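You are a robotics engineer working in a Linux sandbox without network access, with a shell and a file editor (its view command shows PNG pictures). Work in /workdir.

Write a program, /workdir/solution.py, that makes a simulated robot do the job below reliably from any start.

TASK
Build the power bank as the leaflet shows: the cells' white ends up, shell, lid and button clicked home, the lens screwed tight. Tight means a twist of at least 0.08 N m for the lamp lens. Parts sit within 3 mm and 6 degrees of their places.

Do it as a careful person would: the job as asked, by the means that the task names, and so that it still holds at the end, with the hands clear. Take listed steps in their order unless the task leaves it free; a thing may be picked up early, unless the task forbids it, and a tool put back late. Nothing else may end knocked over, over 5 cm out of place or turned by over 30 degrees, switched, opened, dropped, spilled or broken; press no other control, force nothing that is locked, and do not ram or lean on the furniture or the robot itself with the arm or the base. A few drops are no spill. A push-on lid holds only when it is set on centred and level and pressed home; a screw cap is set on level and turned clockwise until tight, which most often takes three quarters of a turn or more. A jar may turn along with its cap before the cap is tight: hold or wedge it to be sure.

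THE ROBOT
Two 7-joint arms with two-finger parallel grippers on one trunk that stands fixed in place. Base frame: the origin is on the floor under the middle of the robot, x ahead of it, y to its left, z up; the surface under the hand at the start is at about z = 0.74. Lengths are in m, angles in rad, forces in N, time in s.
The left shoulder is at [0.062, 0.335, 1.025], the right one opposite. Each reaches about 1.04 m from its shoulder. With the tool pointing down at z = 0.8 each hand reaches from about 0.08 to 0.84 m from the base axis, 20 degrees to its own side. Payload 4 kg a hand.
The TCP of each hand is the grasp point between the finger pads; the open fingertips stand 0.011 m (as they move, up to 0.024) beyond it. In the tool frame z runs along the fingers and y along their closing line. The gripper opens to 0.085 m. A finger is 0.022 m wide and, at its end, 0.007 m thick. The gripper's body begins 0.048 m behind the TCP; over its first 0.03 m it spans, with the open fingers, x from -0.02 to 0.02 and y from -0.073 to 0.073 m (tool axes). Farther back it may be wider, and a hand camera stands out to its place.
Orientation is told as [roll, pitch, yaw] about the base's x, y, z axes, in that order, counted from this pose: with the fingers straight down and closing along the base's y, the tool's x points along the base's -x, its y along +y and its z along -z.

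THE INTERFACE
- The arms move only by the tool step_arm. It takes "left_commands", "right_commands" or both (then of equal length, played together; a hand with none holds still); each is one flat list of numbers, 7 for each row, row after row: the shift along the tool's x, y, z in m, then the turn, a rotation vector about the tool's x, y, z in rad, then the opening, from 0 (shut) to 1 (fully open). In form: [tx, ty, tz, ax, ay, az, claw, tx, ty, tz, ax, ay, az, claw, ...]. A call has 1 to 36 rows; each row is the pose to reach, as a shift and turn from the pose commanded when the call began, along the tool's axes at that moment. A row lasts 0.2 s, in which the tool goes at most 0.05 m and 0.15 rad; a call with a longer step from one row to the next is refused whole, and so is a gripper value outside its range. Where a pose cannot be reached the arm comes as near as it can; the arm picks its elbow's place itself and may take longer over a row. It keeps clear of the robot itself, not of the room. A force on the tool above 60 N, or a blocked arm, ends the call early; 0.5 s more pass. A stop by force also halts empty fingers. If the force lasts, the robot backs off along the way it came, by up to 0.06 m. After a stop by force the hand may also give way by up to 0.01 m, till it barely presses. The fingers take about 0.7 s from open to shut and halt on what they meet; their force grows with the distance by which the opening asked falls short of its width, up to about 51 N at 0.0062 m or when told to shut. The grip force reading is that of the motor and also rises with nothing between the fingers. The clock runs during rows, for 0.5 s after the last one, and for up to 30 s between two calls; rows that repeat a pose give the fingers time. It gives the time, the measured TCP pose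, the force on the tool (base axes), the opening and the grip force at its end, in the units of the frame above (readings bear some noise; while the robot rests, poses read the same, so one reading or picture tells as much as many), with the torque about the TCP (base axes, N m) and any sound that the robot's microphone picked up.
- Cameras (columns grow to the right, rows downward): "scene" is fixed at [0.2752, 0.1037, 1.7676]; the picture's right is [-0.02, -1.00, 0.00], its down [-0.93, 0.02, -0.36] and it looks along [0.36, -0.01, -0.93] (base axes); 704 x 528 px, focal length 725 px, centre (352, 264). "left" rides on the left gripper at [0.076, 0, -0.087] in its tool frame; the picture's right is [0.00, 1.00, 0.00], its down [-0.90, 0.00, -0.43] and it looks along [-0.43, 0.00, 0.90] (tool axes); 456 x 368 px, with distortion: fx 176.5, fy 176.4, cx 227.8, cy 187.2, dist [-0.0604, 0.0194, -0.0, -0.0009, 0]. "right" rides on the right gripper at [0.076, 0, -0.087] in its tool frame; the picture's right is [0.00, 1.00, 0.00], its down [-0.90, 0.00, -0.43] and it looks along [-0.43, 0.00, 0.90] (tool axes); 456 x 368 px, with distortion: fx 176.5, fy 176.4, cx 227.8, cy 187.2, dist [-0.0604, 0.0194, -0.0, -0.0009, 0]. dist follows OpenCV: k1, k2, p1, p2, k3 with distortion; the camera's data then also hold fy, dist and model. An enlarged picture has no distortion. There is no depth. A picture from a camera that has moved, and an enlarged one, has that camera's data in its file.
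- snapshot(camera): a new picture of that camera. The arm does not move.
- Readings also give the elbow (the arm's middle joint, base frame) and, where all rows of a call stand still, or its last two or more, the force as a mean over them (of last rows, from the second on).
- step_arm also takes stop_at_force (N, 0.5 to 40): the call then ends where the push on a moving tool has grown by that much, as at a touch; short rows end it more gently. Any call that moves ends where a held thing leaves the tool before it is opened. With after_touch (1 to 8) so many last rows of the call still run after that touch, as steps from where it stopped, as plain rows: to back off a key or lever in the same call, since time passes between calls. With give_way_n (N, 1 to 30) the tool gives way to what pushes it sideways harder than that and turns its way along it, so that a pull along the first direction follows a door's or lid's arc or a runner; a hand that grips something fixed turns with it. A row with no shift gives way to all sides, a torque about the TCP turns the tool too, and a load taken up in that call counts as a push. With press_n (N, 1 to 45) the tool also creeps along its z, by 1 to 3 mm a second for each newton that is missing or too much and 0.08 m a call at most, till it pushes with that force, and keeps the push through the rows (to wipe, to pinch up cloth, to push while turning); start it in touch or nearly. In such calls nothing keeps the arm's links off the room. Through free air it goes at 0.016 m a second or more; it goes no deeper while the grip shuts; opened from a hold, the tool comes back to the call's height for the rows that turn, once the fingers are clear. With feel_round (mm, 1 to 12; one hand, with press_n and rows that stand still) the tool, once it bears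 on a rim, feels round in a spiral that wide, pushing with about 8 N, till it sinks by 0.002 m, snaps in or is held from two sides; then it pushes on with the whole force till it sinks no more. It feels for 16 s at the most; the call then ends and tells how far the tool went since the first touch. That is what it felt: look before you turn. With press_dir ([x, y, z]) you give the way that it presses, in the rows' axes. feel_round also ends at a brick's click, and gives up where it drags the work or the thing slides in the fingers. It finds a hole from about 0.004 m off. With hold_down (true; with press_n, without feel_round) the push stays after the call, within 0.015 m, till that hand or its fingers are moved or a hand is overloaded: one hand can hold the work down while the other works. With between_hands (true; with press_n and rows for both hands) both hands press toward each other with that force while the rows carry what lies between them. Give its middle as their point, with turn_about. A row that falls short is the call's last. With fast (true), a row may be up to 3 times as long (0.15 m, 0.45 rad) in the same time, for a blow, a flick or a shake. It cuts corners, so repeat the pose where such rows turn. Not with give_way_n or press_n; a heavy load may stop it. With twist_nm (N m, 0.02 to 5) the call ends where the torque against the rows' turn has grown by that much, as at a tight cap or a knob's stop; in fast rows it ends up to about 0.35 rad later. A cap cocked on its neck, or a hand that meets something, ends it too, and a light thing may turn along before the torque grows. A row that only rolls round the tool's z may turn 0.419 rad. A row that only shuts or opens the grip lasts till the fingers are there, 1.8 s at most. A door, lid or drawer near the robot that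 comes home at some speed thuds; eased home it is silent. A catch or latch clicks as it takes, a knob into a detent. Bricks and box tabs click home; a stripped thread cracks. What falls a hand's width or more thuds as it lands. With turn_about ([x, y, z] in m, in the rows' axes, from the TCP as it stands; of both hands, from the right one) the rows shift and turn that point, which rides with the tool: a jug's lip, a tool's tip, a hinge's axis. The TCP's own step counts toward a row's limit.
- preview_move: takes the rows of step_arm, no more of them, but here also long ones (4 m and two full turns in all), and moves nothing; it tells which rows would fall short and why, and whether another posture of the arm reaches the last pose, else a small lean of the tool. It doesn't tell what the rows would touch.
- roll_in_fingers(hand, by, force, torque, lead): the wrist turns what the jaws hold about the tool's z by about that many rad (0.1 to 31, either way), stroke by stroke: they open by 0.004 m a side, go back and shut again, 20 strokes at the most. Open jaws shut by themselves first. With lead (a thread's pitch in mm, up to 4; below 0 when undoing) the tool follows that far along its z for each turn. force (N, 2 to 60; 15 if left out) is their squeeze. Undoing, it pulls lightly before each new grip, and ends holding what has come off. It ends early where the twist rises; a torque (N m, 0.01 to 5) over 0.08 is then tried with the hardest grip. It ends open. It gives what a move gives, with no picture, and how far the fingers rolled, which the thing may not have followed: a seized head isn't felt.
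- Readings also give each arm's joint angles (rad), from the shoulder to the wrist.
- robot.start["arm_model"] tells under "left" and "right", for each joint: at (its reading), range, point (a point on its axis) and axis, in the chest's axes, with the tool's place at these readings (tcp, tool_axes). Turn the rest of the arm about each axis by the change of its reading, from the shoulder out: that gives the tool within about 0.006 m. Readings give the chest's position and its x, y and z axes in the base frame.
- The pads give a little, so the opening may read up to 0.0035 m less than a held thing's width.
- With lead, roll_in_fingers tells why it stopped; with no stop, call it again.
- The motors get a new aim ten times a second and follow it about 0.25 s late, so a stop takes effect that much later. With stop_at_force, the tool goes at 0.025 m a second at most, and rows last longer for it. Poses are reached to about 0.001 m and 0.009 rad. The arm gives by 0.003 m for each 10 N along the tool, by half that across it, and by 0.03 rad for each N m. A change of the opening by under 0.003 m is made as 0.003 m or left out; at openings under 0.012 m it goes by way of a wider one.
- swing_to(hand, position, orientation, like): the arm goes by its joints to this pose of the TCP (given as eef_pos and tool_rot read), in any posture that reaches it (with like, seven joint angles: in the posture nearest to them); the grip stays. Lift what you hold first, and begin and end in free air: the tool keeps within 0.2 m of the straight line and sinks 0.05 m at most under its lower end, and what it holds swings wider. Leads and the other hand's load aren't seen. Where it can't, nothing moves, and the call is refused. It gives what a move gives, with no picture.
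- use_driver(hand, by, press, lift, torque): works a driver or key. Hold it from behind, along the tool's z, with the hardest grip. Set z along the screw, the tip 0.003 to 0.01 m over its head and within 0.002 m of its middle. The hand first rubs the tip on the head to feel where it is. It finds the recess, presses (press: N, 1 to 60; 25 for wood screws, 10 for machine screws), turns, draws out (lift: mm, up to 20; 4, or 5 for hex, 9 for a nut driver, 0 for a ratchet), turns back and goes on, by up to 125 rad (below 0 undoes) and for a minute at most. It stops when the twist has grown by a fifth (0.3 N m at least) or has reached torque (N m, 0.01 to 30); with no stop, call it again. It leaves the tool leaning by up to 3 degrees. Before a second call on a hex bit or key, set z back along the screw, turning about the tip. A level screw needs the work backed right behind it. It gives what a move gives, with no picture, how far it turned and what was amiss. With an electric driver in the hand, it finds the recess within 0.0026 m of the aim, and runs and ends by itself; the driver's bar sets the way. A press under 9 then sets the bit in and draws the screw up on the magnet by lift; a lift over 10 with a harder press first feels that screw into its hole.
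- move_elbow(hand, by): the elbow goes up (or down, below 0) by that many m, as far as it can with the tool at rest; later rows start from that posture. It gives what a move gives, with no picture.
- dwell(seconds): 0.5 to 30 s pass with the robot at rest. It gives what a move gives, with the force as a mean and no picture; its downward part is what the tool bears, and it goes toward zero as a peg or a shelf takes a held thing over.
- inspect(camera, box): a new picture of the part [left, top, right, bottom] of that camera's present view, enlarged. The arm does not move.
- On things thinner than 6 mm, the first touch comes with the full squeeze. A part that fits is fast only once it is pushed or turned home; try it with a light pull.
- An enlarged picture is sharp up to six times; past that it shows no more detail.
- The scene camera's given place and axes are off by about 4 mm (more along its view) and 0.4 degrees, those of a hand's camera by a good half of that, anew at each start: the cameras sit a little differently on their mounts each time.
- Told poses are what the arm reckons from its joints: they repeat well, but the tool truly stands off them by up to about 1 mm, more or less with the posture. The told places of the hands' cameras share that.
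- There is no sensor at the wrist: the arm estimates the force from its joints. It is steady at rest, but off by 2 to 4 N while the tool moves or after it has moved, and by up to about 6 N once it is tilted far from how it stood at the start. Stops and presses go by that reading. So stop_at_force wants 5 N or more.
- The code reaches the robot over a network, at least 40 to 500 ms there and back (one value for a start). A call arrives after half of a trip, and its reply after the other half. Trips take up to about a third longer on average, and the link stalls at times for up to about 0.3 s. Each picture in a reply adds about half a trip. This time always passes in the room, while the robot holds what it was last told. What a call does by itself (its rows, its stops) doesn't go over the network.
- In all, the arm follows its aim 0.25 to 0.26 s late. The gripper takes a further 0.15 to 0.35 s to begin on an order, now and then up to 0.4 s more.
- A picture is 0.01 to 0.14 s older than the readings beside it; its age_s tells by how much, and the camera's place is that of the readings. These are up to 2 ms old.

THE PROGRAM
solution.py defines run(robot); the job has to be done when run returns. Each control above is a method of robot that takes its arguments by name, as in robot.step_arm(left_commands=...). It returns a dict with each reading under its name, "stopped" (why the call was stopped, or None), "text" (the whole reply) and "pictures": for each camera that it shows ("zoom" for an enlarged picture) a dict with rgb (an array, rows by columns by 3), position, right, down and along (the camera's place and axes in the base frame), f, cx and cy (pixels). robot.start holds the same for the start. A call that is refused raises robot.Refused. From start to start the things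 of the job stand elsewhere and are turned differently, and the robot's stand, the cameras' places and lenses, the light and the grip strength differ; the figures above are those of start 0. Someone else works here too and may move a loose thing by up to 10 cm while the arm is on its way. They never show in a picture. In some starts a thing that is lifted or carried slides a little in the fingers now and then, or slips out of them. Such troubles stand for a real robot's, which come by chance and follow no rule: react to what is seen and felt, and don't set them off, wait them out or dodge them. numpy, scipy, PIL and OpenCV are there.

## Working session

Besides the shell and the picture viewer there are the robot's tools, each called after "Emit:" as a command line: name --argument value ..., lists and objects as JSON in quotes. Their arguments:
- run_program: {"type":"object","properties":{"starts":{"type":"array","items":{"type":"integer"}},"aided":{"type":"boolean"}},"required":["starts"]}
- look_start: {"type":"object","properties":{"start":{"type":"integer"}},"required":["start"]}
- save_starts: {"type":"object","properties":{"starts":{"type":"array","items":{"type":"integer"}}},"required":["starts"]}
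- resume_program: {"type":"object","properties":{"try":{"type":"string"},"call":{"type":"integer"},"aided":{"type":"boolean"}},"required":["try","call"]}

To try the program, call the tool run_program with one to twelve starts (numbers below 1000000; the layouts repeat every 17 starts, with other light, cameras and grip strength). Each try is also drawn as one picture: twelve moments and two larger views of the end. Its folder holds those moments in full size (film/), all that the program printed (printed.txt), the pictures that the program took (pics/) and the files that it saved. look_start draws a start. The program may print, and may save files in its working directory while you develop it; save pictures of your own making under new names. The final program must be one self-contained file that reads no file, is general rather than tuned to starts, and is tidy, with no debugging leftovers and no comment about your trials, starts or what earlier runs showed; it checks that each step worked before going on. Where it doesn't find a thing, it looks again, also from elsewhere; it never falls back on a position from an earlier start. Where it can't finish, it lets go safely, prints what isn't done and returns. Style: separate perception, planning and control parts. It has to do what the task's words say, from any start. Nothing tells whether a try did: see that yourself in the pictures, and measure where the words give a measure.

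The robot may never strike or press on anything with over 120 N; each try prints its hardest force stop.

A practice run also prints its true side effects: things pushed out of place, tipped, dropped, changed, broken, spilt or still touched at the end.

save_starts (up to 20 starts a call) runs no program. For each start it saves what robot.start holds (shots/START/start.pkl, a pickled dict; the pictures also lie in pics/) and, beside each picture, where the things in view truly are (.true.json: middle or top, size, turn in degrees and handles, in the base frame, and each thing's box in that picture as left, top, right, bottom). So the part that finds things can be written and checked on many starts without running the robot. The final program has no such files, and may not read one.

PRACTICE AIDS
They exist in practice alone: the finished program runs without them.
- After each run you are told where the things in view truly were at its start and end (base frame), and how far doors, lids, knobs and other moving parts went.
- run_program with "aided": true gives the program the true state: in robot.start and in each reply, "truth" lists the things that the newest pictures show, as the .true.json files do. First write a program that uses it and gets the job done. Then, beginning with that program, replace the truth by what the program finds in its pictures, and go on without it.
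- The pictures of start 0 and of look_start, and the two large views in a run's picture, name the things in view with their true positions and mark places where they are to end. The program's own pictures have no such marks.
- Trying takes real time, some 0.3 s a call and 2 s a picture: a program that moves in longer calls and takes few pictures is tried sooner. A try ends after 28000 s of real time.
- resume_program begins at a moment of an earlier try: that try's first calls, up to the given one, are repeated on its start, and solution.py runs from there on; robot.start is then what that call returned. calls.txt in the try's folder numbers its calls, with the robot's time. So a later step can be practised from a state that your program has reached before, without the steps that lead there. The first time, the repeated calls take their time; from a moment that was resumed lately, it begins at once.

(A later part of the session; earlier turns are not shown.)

View /workdir/tmp/a.png

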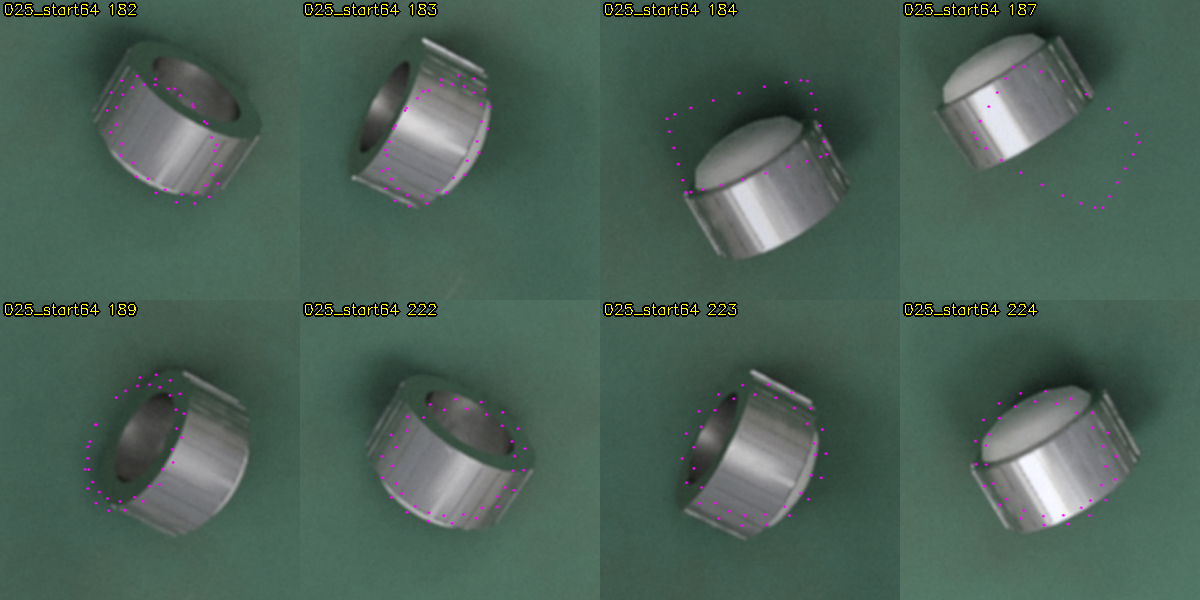

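```bash
cd /workdir && wc -l src/*.py && ls runs | tail -12
```

```text
   120 src/a_geometry.py
   353 src/b_models.py
   334 src/c_vision.py
   265 src/c_worldfind.py
    55 src/d_kinematics.py
   286 src/e_planner.py
   134 src/f_arm.py
   509 src/g_builder.py
  2056 total
022_start51
022_start61
022_start62
022_start63
023_start51
024_start64
024_start65
024_start66
025_start64
025_start67
025_start68
025_start69
```

```bash
cd /workdir && cat src/a_geometry.py src/b_models.py
```

```text
"""Builds the power bank: cells, contact cover, board, shell, lid, lens and button.

Perception finds the parts by colour and fits their known shapes to the edges in the hand cameras'
pictures. Planning picks arm, grip and set-down places that are in reach and clear of everything else.
Control carries that out with guarded moves and checks every step by sight, touch and sound.
Poses are 4 x 4 matrices, lengths are in metres.
"""
import copy
import functools
import itertools
from collections import Counter
from dataclasses import dataclass, replace

import cv2
import numpy as np
from scipy.spatial.transform import Rotation

MM = 0.001
DEG = np.pi / 180
X, Y, Z = np.eye(3)
TOOL_DOWN = np.diag([-1.0, 1.0, -1.0])


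class Trouble(Exception):
    """Something did not work out, and may be tried again."""


class Failure(Exception):
    """The job cannot be finished."""


# ======================================================================================== geometry

def unit(v):
    return np.asarray(v, float) / np.linalg.norm(v)


def turn(vector):
    """Rotation matrix of a rotation vector."""
    return cv2.Rodrigues(np.asarray(vector, float))[0]


def turn_vector(rotation):
    return Rotation.from_matrix(rotation).as_rotvec()


def turn_onto(a, b):
    """The least rotation that takes direction a to direction b."""
    axis = np.cross(a, b)
    if np.linalg.norm(axis) < 1e-9:
        return np.eye(3) if np.dot(a, b) > 0 else turn(np.pi * unit(np.cross(a, [0.6, 0.8, 0.1])))
    return turn(unit(axis) * angle_between(a, b))


def angle_between(a, b):
    return float(np.arctan2(np.linalg.norm(np.cross(a, b)), np.dot(a, b)))


def wrap(angle):
    return (angle + np.pi) % (2 * np.pi) - np.pi


def make_pose(position=(0, 0, 0), rotation=None):
    pose = np.eye(4)
    pose[:3, 3] = position
    if rotation is not None:
        pose[:3, :3] = rotation
    return pose


def inverse(pose):
    return make_pose(-pose[:3, :3].T @ pose[:3, 3], pose[:3, :3].T)


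def apply(pose, points):
    return np.asarray(points, float) @ pose[:3, :3].T + pose[:3, 3]


def shifted(pose, shift):
    """The pose moved along the axes of the frame that it is given in."""
    return make_pose(pose[:3, 3] + shift, pose[:3, :3])


def distance(a, b):
    return np.linalg.norm(a[:3, 3] - b[:3, 3])


def difference(a, b):
    """The shift and the turn (six numbers), along the axes of pose a, that take it to pose b."""
    relative = inverse(a) @ b
    return np.r_[relative[:3, 3], turn_vector(relative[:3, :3])]


def tool_down(position, yaw=0.0):
    return make_pose(position, turn(yaw * Z) @ TOOL_DOWN)


def box_corners(low, high):
    return np.array(list(itertools.product(*zip(low, high))), float)


def inside(body, points):
    """Which points are in a body: a pose, and boxes along its axes."""
    pose, boxes = body
    local = apply(inverse(pose), points)[..., None, :]
    return ((boxes[:, 0] < local) & (local < boxes[:, 1])).all(-1).any(-1)


def tilt_and_roll(start, goal):
    """The turn from one pose to another, split into a tilt of the z axis and a roll about it."""
    tilt = turn_onto(start[:3, 2], goal[:3, 2])
    rest = (tilt @ start[:3, :3]).T @ goal[:3, :3]
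    return turn_vector(tilt), np.arctan2(rest[1, 0], rest[0, 0])


def between(start, goal, shares, roll):
    """Poses at these shares of the straight way from start to goal, rolling about z by that much in all."""
    tilt = tilt_and_roll(start, goal)[0]
    return [make_pose(start[:3, 3] + s * (goal[:3, 3] - start[:3, 3]), turn(s * tilt) @ start[:3, :3] @ turn(s * roll * Z))
            for s in shares]
# ======================================================================================== shapes of things
# Sizes are given in mm. A part's own frame has its origin at the middle of its foot, and x along its length.

def weighted(*weights):
    return lambda rgb: rgb @ np.float32(weights)


# Colour channels in which a surface stands out from what is round it. "any" takes every change of colour for an edge.
CHANNELS = {
    "bright": weighted(0.3, 0.4, 0.3), "dark": weighted(-0.3, -0.4, -0.3), "purple": weighted(0.3, -1.0, 0.7),
    "warm": weighted(0.7, -0.5, -0.2), "blue": weighted(-0.4, -0.3, 0.7), "yellow": weighted(0.35, 0.35, -0.7),
    "green": lambda rgb: 80 * np.log((rgb[..., 1] + 4) / (rgb[..., 0] + 4)).clip(0.42, 0.9), "any": lambda rgb: rgb,
}


@dataclass
class Patch:
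    """A convex shape whose outline shows as an edge while the cosine between normal and line of sight is in range.

    One that stands out only by being lit has to face up. One that is not exact only serves to find the part.
    """
    points: np.ndarray
    channel: str
    normal: np.ndarray = None
    facing: tuple = (0.25, 1.0)
    exact: bool = True
    by_light: bool = False


@dataclass
class Mark:
    """Print that tells a part's look-alike ends apart: points on it, points off it, and the surface's normals."""
    on: np.ndarray
    off: np.ndarray
    normals: np.ndarray
    channel: str
    contrast: float


@dataclass(eq=False)
class Kind:
    """How a kind of part looks, the room it takes, which of its sides may be on top, and from what tilt it falls upright."""
    name: str
    boxes: np.ndarray
    patches: list = ()
    hues: tuple = ("plain",)
    symmetry: int = 2
    tops: tuple = (Z,)
    twins: tuple = ()
    mark: Mark = None
    grain: float = 1.5 * MM
    stand: float = 0.0
    tips_back: float = 90 * DEG

    def __post_init__(self):
        self.low, self.high = self.boxes[:, 0].min(0), self.boxes[:, 1].max(0)
        self.middle = (self.low + self.high) / 2
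        self.radius = np.linalg.norm(self.high - self.middle)
        self.grain = min(self.grain, self.radius / 22)
        self.round, self.flat = self.symmetry > 4, not any(top[0] for top in self.tops)
        self.spins = np.array([self.turned(2 * np.pi * k / self.symmetry * Z) for k in range(self.symmetry)])
        self.skin = np.concatenate([surface_points(low, high, self.round) for low, high in self.boxes])

    def turned(self, vector):
        """The part's pose after a turn about its middle, in its own frame."""
        return make_pose(self.middle - turn(vector) @ self.middle, turn(vector))

    def resting(self, top, yaw, floor_point):
        """The pose with that side on top and its middle above a point on the floor."""
        rotation = turn(yaw * Z) @ turn_onto(top, Z)
        height = ((self.middle - self.skin) @ top).max()
        return make_pose(floor_point + height * Z - rotation @ self.middle, rotation)


@dataclass(eq=False)
class Part:
    """A part is doubtful while it fits the pictures poorly and has not been studied from several sides."""
    kind: Kind
    pose: np.ndarray
    told_apart: bool = False
    doubtful: bool = False
    studied: bool = False

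    @property
    def middle(self):
        return apply(self.pose, self.kind.middle)

    @property
    def skin(self):
        return apply(self.pose, self.kind.skin)

    @property
    def body(self):
        return self.pose, self.kind.boxes

    @property
    def upside_down(self):
        return self.kind.flat and self.pose[2, 2] < 0


def rectangle(length, width, z, x=0.0, y=0.0):
    return np.array([[x + i * length / 2, y + j * width / 2, z] for i in (-1, 1) for j in (-1, 1)]) * MM


def circle(diameter, z, x=0.0, y=0.0, count=36):
    angles = np.linspace(0, 2 * np.pi, count, endpoint=False)
    return np.c_[x + diameter / 2 * np.cos(angles), y + diameter / 2 * np.sin(angles), np.full(count, z)] * MM


def block(length, width, bottom, top):
    return np.r_[rectangle(length, width, bottom), rectangle(length, width, top)]


def cylinder(diameter, bottom, top):
    return np.r_[circle(diameter, bottom), circle(diameter, top)]


def dome(diameter, bottom, top):
    return np.concatenate([circle(diameter * np.cos(a), bottom + (top - bottom) * np.sin(a)) for a in np.arange(0, 90, 10) * DEG])


def box(length, width, bottom, top, x=0.0, y=0.0):
    return np.array([[[x - length / 2, y - width / 2, bottom], [x + length / 2, y + width / 2, top]]]) * MM


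def grid(*axes):
    return np.array(list(itertools.product(*axes)), float)


def side_faces(length, width, bottom, top):
    """The four sides of a block, which only count when they are seen nearly square on."""
    corners = block(length, width, bottom, top)
    return [Patch(corners[corners @ normal > 0], "any", normal, (0.8, 1)) for normal in (X, -X, Y, -Y)]


def surface_points(low, high, is_round=False, spacing=5 * MM):
    axes = [np.linspace(a, b, int((b - a) / spacing) + 2) for a, b in zip(low, high)]
    if is_round:
        return np.concatenate([circle((high - low)[0] / MM, z / MM, count=24) for z in axes[2]] + [[high * Z]])
    points = grid(*axes)
    return points[(np.isclose(points, low) | np.isclose(points, high)).any(1)]


POCKETS = [(0, 11.5), (0, -11.5), (24, 11.5), (-24, 11.5), (24, -11.5), (-24, -11.5)]
LETTERING = grid(np.linspace(-24, 24, 97), (-28, 28), np.linspace(42, 47, 8)) * MM

MAT = Kind("mat", box(658, 298, -6, 0))
FINISHED = Kind("room for the power bank", box(94, 66, 0, 102))
STAND = Kind("board's stand", np.r_[box(10, 32, -8, 0, -17), box(10, 32, -8, 0, 17)])
HOLDER = Kind(
    "holder", np.concatenate([box(84, 56, 0, 12), box(78, 50, 12, 20),
                              *(box(24, 24, 0, 12, *bracket) for bracket in grid((-38, 38), (-24, 24)))]),
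    [Patch(block(84, 56, 6, 12), "dark", exact=False), Patch(rectangle(75.8, 47.8, 20), "bright", Z),
     *(Patch(circle(21.66, 20, *pocket), "dark", Z) for pocket in POCKETS),
     *(Patch(circle(10.1, 5, *pocket), "bright", Z, (0.92, 1)) for pocket in POCKETS)])
CELL = Kind(
    "cell", box(18.4, 18.4, 0, 65),
    [Patch(cylinder(18.3, 1.0, 63.9), "purple"), Patch(circle(14.9, 64.8), "bright", Z, (0.4, 1)),
     Patch(circle(14.9, 0.2), "any", -Z, (0.25, 1))],
    hues=("purple", "plain"), symmetry=24, tops=(Z, X), twins=(np.pi * X,),
    mark=Mark(circle(18.4, 58), circle(18.4, 45), circle(2 / MM, 0), "bright", 0.3))
COVER = Kind(
    "cover", np.r_[box(77, 49, 0, 11), box(4, 4, 11, 18, -29), box(4, 4, 11, 18, 29)],
    [Patch(block(77, 49, 0, 10.9), "bright"), Patch(rectangle(77, 49, 10.9), "bright", Z),
     *(Patch(rectangle(64, 8, 11, 0, y), "any", Z) for y in (-11.5, 11.5)), *side_faces(77, 49, 0, 10.9),
     Patch(rectangle(77, 49, 0), "any", -Z), *(Patch(circle(20.5, 0, *pocket), "dark", -Z) for pocket in POCKETS)],
    tops=(Z, -Z))
BOARD = Kind(
    "board", np.r_[box(70, 42, 0, 1.6), box(16, 16, 1.6, 10.6)],
    [Patch(rectangle(70, 41.4, 1.6), "any", Z), Patch(rectangle(16, 16, 10.6), "bright", Z),
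     Patch(rectangle(13, 6, 10.9), "dark", Z), *(Patch(circle(5.2, 1.6, x), "any", Z) for x in (-29, 29)),
     *[Patch(block(70, 42, 0, 1.6), "green", exact=False)] * 2,
     Patch(rectangle(70, 41.4, 0), "any", -Z), *(Patch(circle(5.2, 0, x), "any", -Z) for x in (-29, 29))],
    hues=("green",), symmetry=1, tops=(Z, -Z), twins=(np.pi * Z,), stand=8 * MM,
    mark=Mark(rectangle(6, 0.4, 10.6, 0, 1.2), rectangle(6, 0.4, 10.6, 0, -1.4), Z, "blue", 0.2))
SHELL = Kind(
    "shell", np.r_[box(84, 2.5, 0, 74, 0, -26.75), box(84, 2.5, 0, 74, 0, 26.75), box(2.5, 56, 0, 74, -40.75), box(2.5, 56, 0, 74, 40.75)],
    [Patch(block(84, 56, 0, 74), "warm"),
     *(Patch(rectangle(84, 56, 37 + 37 * end), "bright", end * Z, (0.6, 1), by_light=True) for end in (-1, 1)),
     *(Patch(rectangle(79, 51, 37 + 36 * end), "dark", end * Z, (0.6, 1), by_light=True) for end in (-1, 1)),
     *(Patch(grid((-42, 42), [28 * side], (0, 74)) * MM, "warm", side * Y, (0.6, 1)) for side in (-1, 1))],
    hues=("warm",), tops=(Z, Y, X), twins=(np.pi * Y,),
    mark=Mark(LETTERING, LETTERING * [1, 1, -1] + 74 * MM * Z, np.sign(LETTERING * Y), "dark", 0.04))
LID = Kind(
    "lid", np.r_[box(78, 50, 0, 4.5), box(84, 56, 4.5, 14.7), box(18, 18, 14.7, 20.8, -23)],
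    [Patch(block(84, 56, 4.3, 14.7), "dark"), Patch(rectangle(84, 56, 14.7), "any", Z),
     Patch(circle(16, 20.8, -23), "bright", Z), Patch(circle(7.9, 20.8, -23), "yellow", Z),
     Patch(rectangle(15.1, 8.2, 14.7, 3), "bright", Z), Patch(rectangle(11, 2.2, 14.7, 3, 0.9), "blue", Z),
     Patch(rectangle(17, 17, 14.7, 27), "dark", Z), *side_faces(84, 56, 4.3, 14.7),
     *(Patch(rectangle(*size), "any", -Z, (0.5, 1)) for size in ((84, 56, 4.3), (78.6, 50.6, 0.5), (75, 47, 0.5)))],
    symmetry=1, tops=(Z, -Z))
LENS = Kind(
    "lens", np.r_[box(27.6, 27.6, 0, 14.3), box(16, 16, 14.3, 19)],
    [Patch(circle(26.9, 14), "any", Z), Patch(dome(22.8, 13.75, 19), "any", Z),
     Patch(cylinder(27.4, 0, 13.9), "any", Z, (-0.5, 0.5)), Patch(circle(28, 0), "any", -Z), Patch(circle(18, 0), "any", -Z)],
    symmetry=24, grain=0.5 * MM, tips_back=40 * DEG)
BUTTON = Kind(
    "button", box(14, 14, 0, 15),
    [Patch(np.r_[block(14, 14, 1, 14), block(12, 12, 0, 15)], "warm"),
     Patch(circle(6.1, 15), "bright", Z, (0.5, 1)), Patch(circle(3.9, 15), "dark", Z, (0.5, 1))],
    hues=("warm",), symmetry=4, tops=(Z, X), twins=(np.pi * X, *(side * np.pi / 2 * axis for axis in (X, Y) for side in (-1, 1))),
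    mark=Mark(circle(5, 15), circle(9, 15), Z, "bright", 0.3))

KINDS_BY_COLOUR = {"purple": [CELL], "warm": [SHELL, BUTTON], "green": [BOARD], "dark": [HOLDER, LID, LENS],
                   "pale": [COVER, LENS, BOARD, CELL], "black": [BOARD]}

# The bench, in the mat's frame: x along the mat to the right, y away from the robot.
WORK_AREA = np.array([[-545, -440], [585, 340]]) * MM
SIDE_WALL = 610 * MM
LEAFLET_FOOT, LEAFLET_LEAN, LEAFLET = 168 * MM, 30 * DEG, box(600, 200, -10, 305, 0, 100)
TABLE = 0.74
MAT_TOP = TABLE + 6 * MM
MAT_COLOUR = np.array([84.0, 116.5, 99.5])

FULL_OPENING = 0.085
CAMERA_MOUNT = make_pose([0.076, 0, -0.087], turn(-25.5 * DEG * Y) @ turn(90 * DEG * Z))


def fingertip(opening):
    """How far the fingertips stand beyond the TCP: they swing forward as the gripper shuts."""
    return np.sqrt(0.0571 ** 2 - (opening / 2 - 0.005) ** 2) - 0.032


def finger_boxes(opening):
    """Pads, their backings and their links, in the tool's frame."""
    gap, tip = opening / 2 / MM, fingertip(opening) / MM
    shapes = [(16, 6.8, tip - 3, tip), (22, 6.8, tip - 38, tip - 2.6), (15, 13.5, tip - 38, tip - 6), (36, 31, -60, tip - 37)]
    return np.concatenate([box(width, thickness, back, front, 0, side * (gap + thickness / 2))
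                           for width, thickness, back, front in shapes for side in (-1, 1)])


PALM_BOXES = np.r_[box(40, 146, -105, -46), box(76, 76, -150, -76), box(26, 32, -126, -87, -42),
                   box(34, 32, -121, -87, 77), box(122, 102, -168, -143, 15), box(96, 96, -300, -168)]


def pad_faces(opening):
    """The pads' grey side faces, which the hand's own camera sees."""
    gap, tip = opening / 2 / MM, fingertip(opening) / MM
    return [Patch(grid([11], side * (gap + np.array([1.64, 6.73])), (tip - 37.4, tip - 3.4)) * MM, "bright", X) for side in (-1, 1)]


# ======================================================================================== the job

@dataclass
class Grip:
    """The tool's pose in a part's frame. A part is only built in with a final grip."""
    tool: np.ndarray
    width: float
    final: bool
    cost: float

    @property
    def opening(self):
        return min(self.width + 12 * MM, FULL_OPENING)


def grips(width, stances, finals=0, across=Y, top=Z, origin=(0, 0, 0), cost=0.0):
    """Grips across a width. A stance is the tool's lean from the top in degrees, and the fingertips' place aside and up."""
    found = []
    for index, (lean, aside, up) in enumerate(stances):
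        for side in np.cross(across, top) * np.array([[1], [-1]])[:2 if lean % 180 or aside else 1]:
            along = -np.cos(lean * DEG) * top - np.sin(lean * DEG) * side
            tcp = (origin + aside * side + up * top) * MM - fingertip(width * MM) * along
            found += [Grip(make_pose(tcp, np.c_[np.cross(closing, along), closing, along]), width * MM, index < finals, cost)
                      for closing in (across, -across)]
    return found


GRIPS = {
    CELL: grips(18.3, [(0, 0, 53), (0, 6.5, 53), (15, 0, 51), (30, 0, 49), (37, 0, 46), (45, -1, 45), (53, -1, 44),
                       (70, -4, 38), (90, -6, 33), (135, -1, 20)], finals=2),
    COVER: grips(49, [(0, 0, 2), (15, -4, 4), (30, -6, 6)], finals=1) + grips(49, [(0, 0, 7.5)], cost=1.0)
    + grips(77, [(0, 0, 2), (15, -4, 4), (30, -6, 6)], across=X, cost=0.8),
    BOARD: grips(16, [(0, 0, 3.2), (15, -3, 5.2), (30, -5, 7)], finals=1)
    + grips(16, [(0, 0, 3.2), (15, -3, 5.2), (30, -5, 7)], across=X, cost=0.2),
    SHELL: grips(56, [(0, 0, 49), (15, 0, 51), (30, 4, 54), (45, 24, 56), (90, 17, 37), (135, 24, 18), (180, 0, 25)], finals=1)
    + grips(74, [(0, 0, 8), (15, 0, 10), (30, 4, 12)], across=Z, top=Y, origin=(0, 0, 37), cost=0.2)
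    + grips(2.5, [(45, -13, 64), (135, -13, 10)], across=X, origin=(40.75, 0, 0)),
    LID: grips(56, [(0, 0, 6.5), (15, -2, 6.5), (30, -5, 7)], finals=1) + grips(56, [(0, 0, 10), (0, 20, 7), (15, 20, 7)], cost=0.6),
    LENS: grips(27.6, [(0, 0, 3.5), (15, -2, 5), (30, -4, 7), (45, 0, 8)], finals=1) + grips(27.6, [(0, 0, 8)], cost=0.4),
    BUTTON: grips(14, [(0, 0, 9), (0, 0, 3), (20, -2, 5.5), (45, 0.7, 8.2), (90, -4, 7.5), (90, 2, 7.5), (135, 0.7, 6.8),
                       (180, 0, 12)], finals=1),
}

# Where else a part can be held if need be: boxes within it, and the axes that the fingers may close along.
HANDLES = {
    CELL: [(box(4, 18.3, 1, 64), [Y]), (box(12, 12, 0, 65), [Z])],
    COVER: [(COVER.boxes[:1], [X, Y, Z])],
    BOARD: [(BOARD.boxes[:1], [X, Y, Z]), (BOARD.boxes[1:], [X, Y])],
    SHELL: [(box(84, 56, 0, 74), [Y]), (SHELL.boxes[:1], [Y, Z]), (SHELL.boxes[2:3], [X, Z])],
    LID: [(LID.boxes[1:2], [Y]), (box(84, 56, 0, 14.7), [Z])],
    LENS: [(box(4, 27.6, 1, 13), [Y])],
    BUTTON: [(box(12, 14, 1, 14), [Y]), (box(12, 12, 0, 15), [Z])],
}


def grips_round(low, high, across):
    """Grips from every side on a box, at several places along it and biting more or less deep."""
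    points, width = surface_points(low, high, spacing=2 * MM), (high - low) @ across
    for lean in np.arange(0, 360, 15) * DEG:
        top = turn(lean * across) @ np.roll(across, 1)
        side = np.cross(across, top)
        asides = points @ side
        for aside in np.linspace(asides.min(), asides.max(), 2 * int(np.ptp(asides) / (40 * MM)) + 3)[1:-1]:
            edge = (points @ top)[np.abs(asides - aside) < 6 * MM].max()
            origin = (aside * side + edge * top + (low + high) / 2 * across) / MM
            for bite, cost in ((4, 1.0), (8, 0.3), (16, 0.0)):
                yield from grips(width / MM, [(0, 0, -bite)], 0, across, top, origin, cost + (width < 3 * MM))


@functools.lru_cache(None)
def odd_grips(kind):
    """All grips on a kind's handles in which the hand is clear of the rest of the part."""
    return [grip for (handle,), axes in HANDLES[kind] for across in axes for grip in grips_round(*handle, across)
            for hand in [np.r_[finger_boxes(grip.opening), finger_boxes(grip.width + MM), PALM_BOXES]]
            if not inside((grip.tool, hand), kind.skin[::2]).any()]


@dataclass(eq=False)
class Seat:
    """A part's place on another, and how it gets there.

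    The part comes to rest that far above its place until it is fastened: by a "push" while it is still held,
    by a "press" of the fingertips, press_gap apart, or by a "screw" thread.
    Between cells the fingers close across a given direction, and stand aside to clear the neighbours.
    """
    kind: Kind
    base: Kind
    place: tuple
    rest: float = 0.0
    fastening: str = None
    press_gap: float = 0.0
    across: np.ndarray = None
    aside: tuple = (0, 0)

    def on(self, base_pose):
        return base_pose @ make_pose(np.array(self.place) * MM)


STEPS = [
    Seat(CELL, HOLDER, (0, 11.5, 5)),
    Seat(CELL, HOLDER, (0, -11.5, 5), across=X),
    Seat(CELL, HOLDER, (24, 11.5, 5), across=Y),
    Seat(CELL, HOLDER, (-24, 11.5, 5), across=Y),
    Seat(CELL, HOLDER, (24, -11.5, 5), across=unit(X + Y), aside=(4.6, -4.6)),
    Seat(CELL, HOLDER, (-24, -11.5, 5), across=unit(X - Y), aside=(-4.6, -4.6)),
    Seat(COVER, HOLDER, (0, 0, 63)),
    Seat(BOARD, COVER, (0, 0, 11)),
    Seat(SHELL, COVER, (0, 0, -51), rest=1 * MM, fastening="push"),
    Seat(LID, SHELL, (0, 0, 69.2), rest=1 * MM, fastening="press", press_gap=28 * MM),
    Seat(LENS, LID, (-23, 0, 14.8), rest=2 * MM, fastening="screw"),
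    Seat(BUTTON, LID, (27, 0, 8.8), rest=1 * MM, fastening="press"),
]
```

```bash
cd /workdir && cat src/c_vision.py
```

```text
# ======================================================================================== perception: fitting shapes

class View:
    """An enlarged (so undistorted) picture, the poses of its camera and tool, and the known parts that may be in the way."""

    def __init__(self, picture, camera, tool, opening, gains):
        self.rgb = np.minimum(np.float32(picture["rgb"]) * np.float32(gains), 255)
        self.focal = picture["f"]
        self.centre = np.array([picture["cx"], picture["cy"]]) - 0.5
        self.size = np.array(self.rgb.shape[1::-1])
        self.camera, self.tool, self.eye = camera, tool, camera[:3, 3]
        self.fingers = tool, np.r_[finger_boxes(opening), PALM_BOXES[:1]] + np.array([[-MM], [MM]])
        self.parts, self._channels = [], {}

    def without(self, part):
        """The same view, in which a known part is not taken to hide anything."""
        view = copy.copy(self)
        view.parts = [other for other in self.parts if other is not part]
        return view

    def project(self, points):
        local = (points - self.eye) @ self.camera[:3, :3]
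        return self.focal * local[..., :2] / np.maximum(local[..., 2:], 1e-3) + self.centre

    def rays(self, pixels):
        """Directions through pixels, of unit length along the camera's axis."""
        flat = (np.asarray(pixels, float) - self.centre) / self.focal
        return np.concatenate([flat, np.ones_like(flat[..., :1])], -1) @ self.camera[:3, :3].T

    def on_plane(self, pixels, height):
        rays = self.rays(pixels)
        return self.eye + rays * (height - self.eye[2]) / np.minimum(rays[..., 2:], -1e-3)

    def scale(self, point):
        """Pixels per metre at a point."""
        return self.focal / max((point - self.eye) @ self.camera[:3, 2], 1e-3)

    def shows(self, points, more_parts=()):
        """Which points are in the picture, and behind neither the fingers nor a part."""
        pixels = self.project(points)
        shown = ((pixels >= 3) & (pixels <= self.size - 4)).all(-1)
        for pose, boxes in (self.fingers, *(part.body for part in (*self.parts, *more_parts))):
            eye, rays = (self.eye - pose[:3, 3]) @ pose[:3, :3], (points - self.eye) @ pose[:3, :3] + 1e-12
            crossings = (boxes[:, :, None] - eye) / rays
            enter, leave = crossings.min(1).max(-1), crossings.max(1).min(-1)
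            shown &= ~((enter < leave) & (enter < 0.995) & (leave > 0)).any(0)
        return shown

    def silhouette(self, bodies, margin=0.0):
        mask = np.zeros(self.size[::-1], np.uint8)
        for pose, boxes in bodies:
            for low, high in boxes:
                corners = apply(pose, box_corners(low - margin, high + margin))
                if ((corners - self.eye) @ self.camera[:3, 2]).max() > 0:
                    cv2.fillConvexPoly(mask, cv2.convexHull(np.int32(self.project(corners).clip(-9000, 9000))), 1)
        return mask > 0

    def channel(self, name):
        if name not in self._channels:
            self._channels[name] = cv2.GaussianBlur(CHANNELS[name](self.rgb), (0, 0), 0.9)
        return self._channels[name]

    def sample(self, name, pixels):
        where = np.float32(pixels).reshape(len(pixels), -1, 2)
        values = cv2.remap(self.channel(name), where, None, cv2.INTER_LINEAR, borderMode=cv2.BORDER_REPLICATE)
        return values.reshape(*pixels.shape[:-1], -1)


@dataclass
class Outline:
    """Points on the outlines of some patches, with their outward directions and the lengths they stand for."""
    patches: list
    patch: np.ndarray
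    points: np.ndarray
    outward: np.ndarray
    length: np.ndarray

    def only(self, mask):
        return Outline(self.patches, self.patch[mask], self.points[mask], self.outward[mask], self.length[mask])

    def by_channel(self):
        names = np.array([patch.channel for patch in self.patches])[self.patch]
        return [(name, names == name) for name in np.unique(names)]

    def weights(self):
        """Each point's share of a score, in which small patches count for more than their length."""
        totals = np.bincount(self.patch, self.length)
        return self.length / np.sqrt(np.maximum(totals, 30))[self.patch]


def outline(view, patches, pose, spacing=5.0):
    pieces = [(np.zeros(0, int), np.zeros((0, 3)), np.zeros((0, 2)), np.zeros(0))]
    for index, patch in enumerate(patches):
        corners = apply(pose, patch.points)
        if patch.normal is not None:
            normal = pose[:3, :3] @ patch.normal
            facing = normal @ unit(view.eye - corners.mean(0))
            if not patch.facing[0] <= facing <= patch.facing[1] or patch.by_light and normal[2] < 0.7:
                continue
        pixels = view.project(corners)
        first = cv2.convexHull(np.float32(pixels), returnPoints=False).ravel()
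        second = np.r_[first[1:], first[:1]]
        along = pixels[second] - pixels[first]
        lengths = np.maximum(np.linalg.norm(along, axis=1), 1e-9)
        counts = np.clip((lengths / spacing).astype(int), 1, 100)
        side = np.repeat(np.arange(len(first)), counts)
        share = ((np.arange(len(side)) - (np.cumsum(counts) - counts)[side] + 0.5) / counts[side])[:, None]
        pieces.append((np.full(len(side), index), corners[first[side]] * (1 - share) + corners[second[side]] * share,
                       (along[:, ::-1] * [1, -1] / lengths[:, None])[side], (lengths / counts)[side]))
    return Outline(patches, *(np.concatenate(column) for column in zip(*pieces)))


def visible_outline(view, group):
    """The outlines of a group of parts, less what is hidden of them."""
    patches, pieces = [], []
    for part in group:
        piece = outline(view, part.kind.patches, part.pose)
        piece = piece.only(view.shows(piece.points, [other for other in group if other is not part]))
        pieces.append((piece.patch + len(patches), piece.points, piece.outward, piece.length))
        patches += part.kind.patches
    return Outline(patches, *(np.concatenate(column) for column in zip(*pieces)))


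def find_edges(view, model, reach):
    """Searches across an outline for the step down of each patch's channel: its distance outward, and its steepness."""
    steps = np.arange(-reach - 2, reach + 3)
    across, along = model.outward[:, None, None], model.outward[:, None, None, ::-1] * [1, -1]
    where = view.project(model.points)[:, None, None] + steps[:, None, None] * across + np.array([[-2.0], [0], [2]]) * along
    slope = np.zeros((len(where), len(steps) - 2))
    for name, mask in model.by_channel():
        profile = view.sample(name, where[mask]).mean(2)
        drop = (profile[:, :-2] - profile[:, 2:]) / 2
        slope[mask] = np.sqrt((drop ** 2).mean(-1)) if name == "any" else drop[..., 0]
    inner = slope[:, 1:-1]
    peaks = np.where((inner >= slope[:, :-2]) & (inner >= slope[:, 2:]), np.maximum(inner, 0), 0)
    best = np.argmax(np.sqrt(peaks) * np.exp(-0.5 * (steps[2:-2] / reach) ** 2), axis=1)
    rows = np.arange(len(where))
    before, peak, after = slope[rows, best], slope[rows, best + 1], slope[rows, best + 2]
    fraction = np.clip(0.5 * (after - before) / np.maximum(2 * peak - before - after, 1e-6), -0.5, 0.5)
    return steps[2:-2][best] + fraction, np.clip((peaks[rows, best] - 0.6) / 1.5, 0, 1)


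@dataclass
class Fit:
    """Parts moved to suit a picture, the share of their outline that lies on edges, and how much outline was judged."""
    parts: list
    support: float = 0.0
    extent: float = 0.0

    @property
    def pose(self):
        return self.parts[0].pose

    @property
    def evidence(self):
        return (self.support - 0.4) * self.extent


def slack(shift, angle):
    """Expected errors along three axes and about them, from mm and degrees."""
    return np.r_[np.broadcast_to(shift, 3) * MM, np.broadcast_to(angle, 3) * DEG]


def compare(view, group, reach, exact):
    """For points on a group's outline: how far off the picture's edge is, its strength, the point's length and weight,
    and how fast the point moves outward as the group shifts and as it turns about the middle of its first part."""
    model = visible_outline(view, group)
    model = model.only(np.array([patch.exact or not exact for patch in model.patches])[model.patch])
    local = (model.points - view.eye) @ view.camera[:3, :3]
    slopes = np.c_[model.outward, -(model.outward * local[:, :2]).sum(1) / local[:, 2]] * view.focal / local[:, 2:]
    slopes = slopes @ view.camera[:3, :3].T
    return *find_edges(view, model, reach), model.length, model.weights(), slopes, np.cross(model.points - group[0].middle, slopes)


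def refine(views, group, spread, axes=np.eye(3), reaches=(9, 7, 5, 4, 3, 3)):
    """Moves a rigid group of parts onto the pictures' edges. The spread is the slack along the axes."""
    moved = np.zeros(6)
    for count, reach in enumerate((*reaches, 3)):
        columns = zip(*(compare(view, group, reach, exact=count >= len(reaches) - 3) for view in views))
        offsets, strength, length, shares, by_shift, by_turn = map(np.concatenate, columns)
        if length.sum() < 40:
            return Fit(group)
        if count == len(reaches):
            return Fit(group, shares @ (strength * np.exp(-(offsets / 1.6) ** 4)) / shares.sum(), shares.sum())
        jacobian, step = np.c_[by_shift @ axes, by_turn @ axes] * spread, np.zeros(6)
        for width in (reach / 2, reach / 4, reach / 6):
            weights = strength * length / 5 / (1 + ((offsets - jacobian @ step) / width) ** 2) ** 2
            step = np.linalg.solve(jacobian.T * weights @ jacobian + np.eye(6), jacobian.T * weights @ offsets - moved)
        moved += step
        shift, rotation = axes @ (step * spread)[:3], turn(axes @ (step * spread)[3:])
        motion = make_pose(group[0].middle + shift - rotation @ group[0].middle, rotation)
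        group = [replace(part, pose=motion @ part.pose) for part in group]


def polish(view, group, spread, axes=np.eye(3)):
    """Refines a group and, where it then fits poorly, tries again from round about: it may have caught on wrong edges."""
    fit = refine([view], group, spread, axes)
    if fit.support > 0.8:
        return fit
    asides = np.r_[circle(3, 0, count=6), circle(10, 0, count=8 * (fit.support > 0.5))] @ view.camera[:3, :3].T
    starts = [[replace(part, pose=shifted(part.pose, aside)) for part in fit.parts] for aside in asides]
    others = [refine([view], start, spread, axes, reaches=(3, 3, 3)) for start in starts]
    best = max(others, key=lambda other: other.support)
    return best if best.support > fit.support + 0.08 else fit


class EdgeMaps:
    """A shrunk picture's edge strength for each channel and each of 16 directions, padded for searching."""

    def __init__(self, view, point, radius, grain, blanked):
        self.view, self.shrink, self._maps = view, max(1.0, grain * view.scale(point)), {}
        self.open = np.float32(~view.silhouette([part.body for part in blanked], -1.5 * MM))
        self.margin = int(radius * view.scale(point) / self.shrink) + 2

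    def windows(self, name):
        if name not in self._maps:
            small = cv2.resize(self.view.channel(name), None, fx=1 / self.shrink, fy=1 / self.shrink, interpolation=cv2.INTER_AREA)
            down, right = np.gradient(cv2.GaussianBlur(small, (0, 0), 0.8).reshape(*small.shape[:2], -1), axis=(0, 1))
            angles = np.arange(16)[:, None, None, None] * np.pi / 8
            drops = -(np.cos(angles) * right + np.sin(angles) * down)
            drops = np.sqrt((drops ** 2).mean(-1)) if name == "any" else drops[..., 0]
            strength = (drops - 0.7 * np.abs(np.roll(drops, 4, 0))) / (np.hypot(drops, np.roll(drops, 4, 0)) + 3)
            strength = strength.clip(-0.3, 1) * cv2.resize(self.open, small.shape[1::-1], interpolation=cv2.INTER_AREA)
            padded = np.pad(np.float32(strength), [(0, 0), *[(2 * self.margin, 2 * self.margin)] * 2])
            self._maps[name] = np.lib.stride_tricks.sliding_window_view(padded, [2 * self.margin + 1] * 2, axis=(1, 2))
        return self._maps[name]

    def scores(self, part, shifts):
        """How much of a part's outline lies on edges after each of the shifts, and how much outline there is."""
        model = outline(self.view, part.kind.patches, part.pose, 3 * self.shrink)
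        scores, weights = np.zeros([2 * self.margin + 1] * 2), np.float32(model.weights())
        directions = np.round(np.arctan2(model.outward[:, 1], model.outward[:, 0]) * 8 / np.pi).astype(int) % 16
        columns, rows = np.round((self.view.project(model.points) + 0.5) / self.shrink - 0.5).astype(int).T + self.margin
        for name, mask in model.by_channel():
            windows = self.windows(name)
            mask = mask & (rows >= 0) & (columns >= 0) & (rows < windows.shape[1]) & (columns < windows.shape[2])
            scores += np.tensordot(weights[mask], windows[directions[mask], rows[mask], columns[mask]], 1)
        moves = (self.view.project(part.middle + shifts) - self.view.project(part.middle)) / self.shrink
        moves = np.round(moves).astype(int).clip(-self.margin, self.margin) + self.margin
        return scores[moves[:, 1], moves[:, 0]], weights.sum()


def search(views, guesses, radius, grain, normal=Z, depths=(0,), tries=3, blanked=()):
    """Slides guessed parts by up to a radius in a plane, and by depths off it; returns those that then suit the pictures best."""
    steps = np.linspace(-radius, radius, 2 * int(radius / grain) + 3)
    shifts = grid(steps, steps, depths) @ turn_onto(Z, normal).T
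    maps = [EdgeMaps(view, guesses[0].middle, 1.2 * radius + np.abs(depths).max() / 2, grain, blanked) for view in views]
    ranked = []
    for guess in guesses:
        scores, extent = map(sum, zip(*(edges.scores(guess, shifts) for edges in maps)))
        ranked.append((scores.max() / max(extent, 1e-6), replace(guess, pose=shifted(guess.pose, shifts[scores.argmax()]))))
    best = []
    for _, guess in sorted(ranked, key=lambda entry: -entry[0]):
        if len(best) < tries and not any(alike(guess, other, 4 * MM, 20 * DEG) for other in best):
            best.append(guess)
    return best


def misfit(part, pose):
    """How far a part is from a pose, in metres and radians, allowing for its symmetry."""
    relative = inverse(pose) @ part.pose
    angle = angle_between(relative[:3, 2], Z)
    if not part.kind.round:
        roll = tilt_and_roll(np.eye(4), relative)[1]
        angle = np.hypot(angle, wrap(roll * part.kind.symmetry) / part.kind.symmetry)
    return np.linalg.norm(apply(relative, part.kind.middle) - part.kind.middle), angle


def alike(part, other, distance, angle):
    return all(np.less(misfit(part, other.pose), (distance, angle)))


def look_alikes(part):
    return [part.pose, *(part.pose @ part.kind.turned(twin) for twin in part.kind.twins)]


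def aligned(part, pose):
    """Of the poses in which a part looks as it does, the one that is turned least from a given pose."""
    poses = [twin @ spin for twin in look_alikes(part) for spin in part.kind.spins]
    best = max(poses, key=lambda other: np.trace(other[:3, :3].T @ pose[:3, :3]))
    return best @ make_pose(rotation=turn(tilt_and_roll(best, pose)[1] * Z)) if part.kind.round else best


def mark_contrast(view, kind, pose):
    """How clearly a part's mark shows where this pose has it, in units of what is needed; NaN where it is out of sight."""
    mark = kind.mark
    on, off = apply(pose, mark.on), apply(pose, mark.off)
    sight = (view.eye - on) / np.linalg.norm(view.eye - on, axis=1, keepdims=True)
    seen = (((mark.normals @ pose[:3, :3].T) * sight).sum(1) > 0.22) & view.shows(on) & view.shows(off)
    if seen.mean() < 0.12:
        return np.nan
    on, off = view.project(on[seen]), view.project(off[seen])
    step = view.sample(mark.channel, on).mean() - view.sample(mark.channel, off).mean()
    return float(step / (view.sample("bright", off).mean() + 10) / mark.contrast)


def tell_apart(views, part):
    """Turns a part to the look-alike pose in which its mark shows; failing that, to one in which the mark is hidden."""
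    if part.kind.mark is None:
        part.told_apart = True
        return
    poses = look_alikes(part)
    contrasts = np.array([[mark_contrast(view, part.kind, pose) for view in views] for pose in poses])
    clearest = np.nan_to_num(contrasts).max(1)
    if clearest.max() > 1:
        part.pose, part.told_apart = poses[clearest.argmax()], True
    elif not part.told_apart:
        part.pose = poses[np.isnan(contrasts).all(1).argmax()]


def fit_held(view, guess):
    """Fits the part between the fingers, in which it may have slid or swung."""
    axes, spread = view.tool[:3, :3], slack((2, 0.7, 2), (1.5, 5, 1.5))
    fits = [refine([view], [guess], spread, axes)]
    if fits[0].support < 0.85:
        sight = unit(guess.middle - view.eye)
        held = inverse(view.tool) @ guess.pose
        guesses = [replace(guess, pose=shifted(view.tool @ make_pose(0.015 * Z, turn(swing * Y)) @ make_pose(-0.015 * Z) @ held, depth * sight))
                   for swing in np.arange(-24, 25, 4) * DEG for depth in np.arange(-6, 16, 3) * MM]
        starts = search([view], guesses, 10 * MM, guess.kind.grain, sight, tries=4)
        fits += [polish(view, [start], spread, axes) for start in starts]
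    return max(fits, key=lambda fit: fit.support + 0.06 * (fit is fits[0]))


def calibrate(view, opening):
    """The camera's true pose on the tool, from where it sees its own fingers; None if it does not."""
    pads = Kind("pads", finger_boxes(opening)[2:4], pad_faces(opening))
    view.fingers = view.tool, PALM_BOXES[:1]
    along, fits = view.camera[:3, 2], []
    for depth in np.linspace(-12, 12, 9) * MM:
        guess = search([view], [Part(pads, shifted(view.tool, depth * along))], 8 * MM, 0.6 * MM, along)
        fits.append(refine([view], guess, slack(3, 0.5)))
    best = max(fits, key=lambda fit: fit.support)
    return inverse(best.pose) @ view.camera if best.support > 0.65 else None
```

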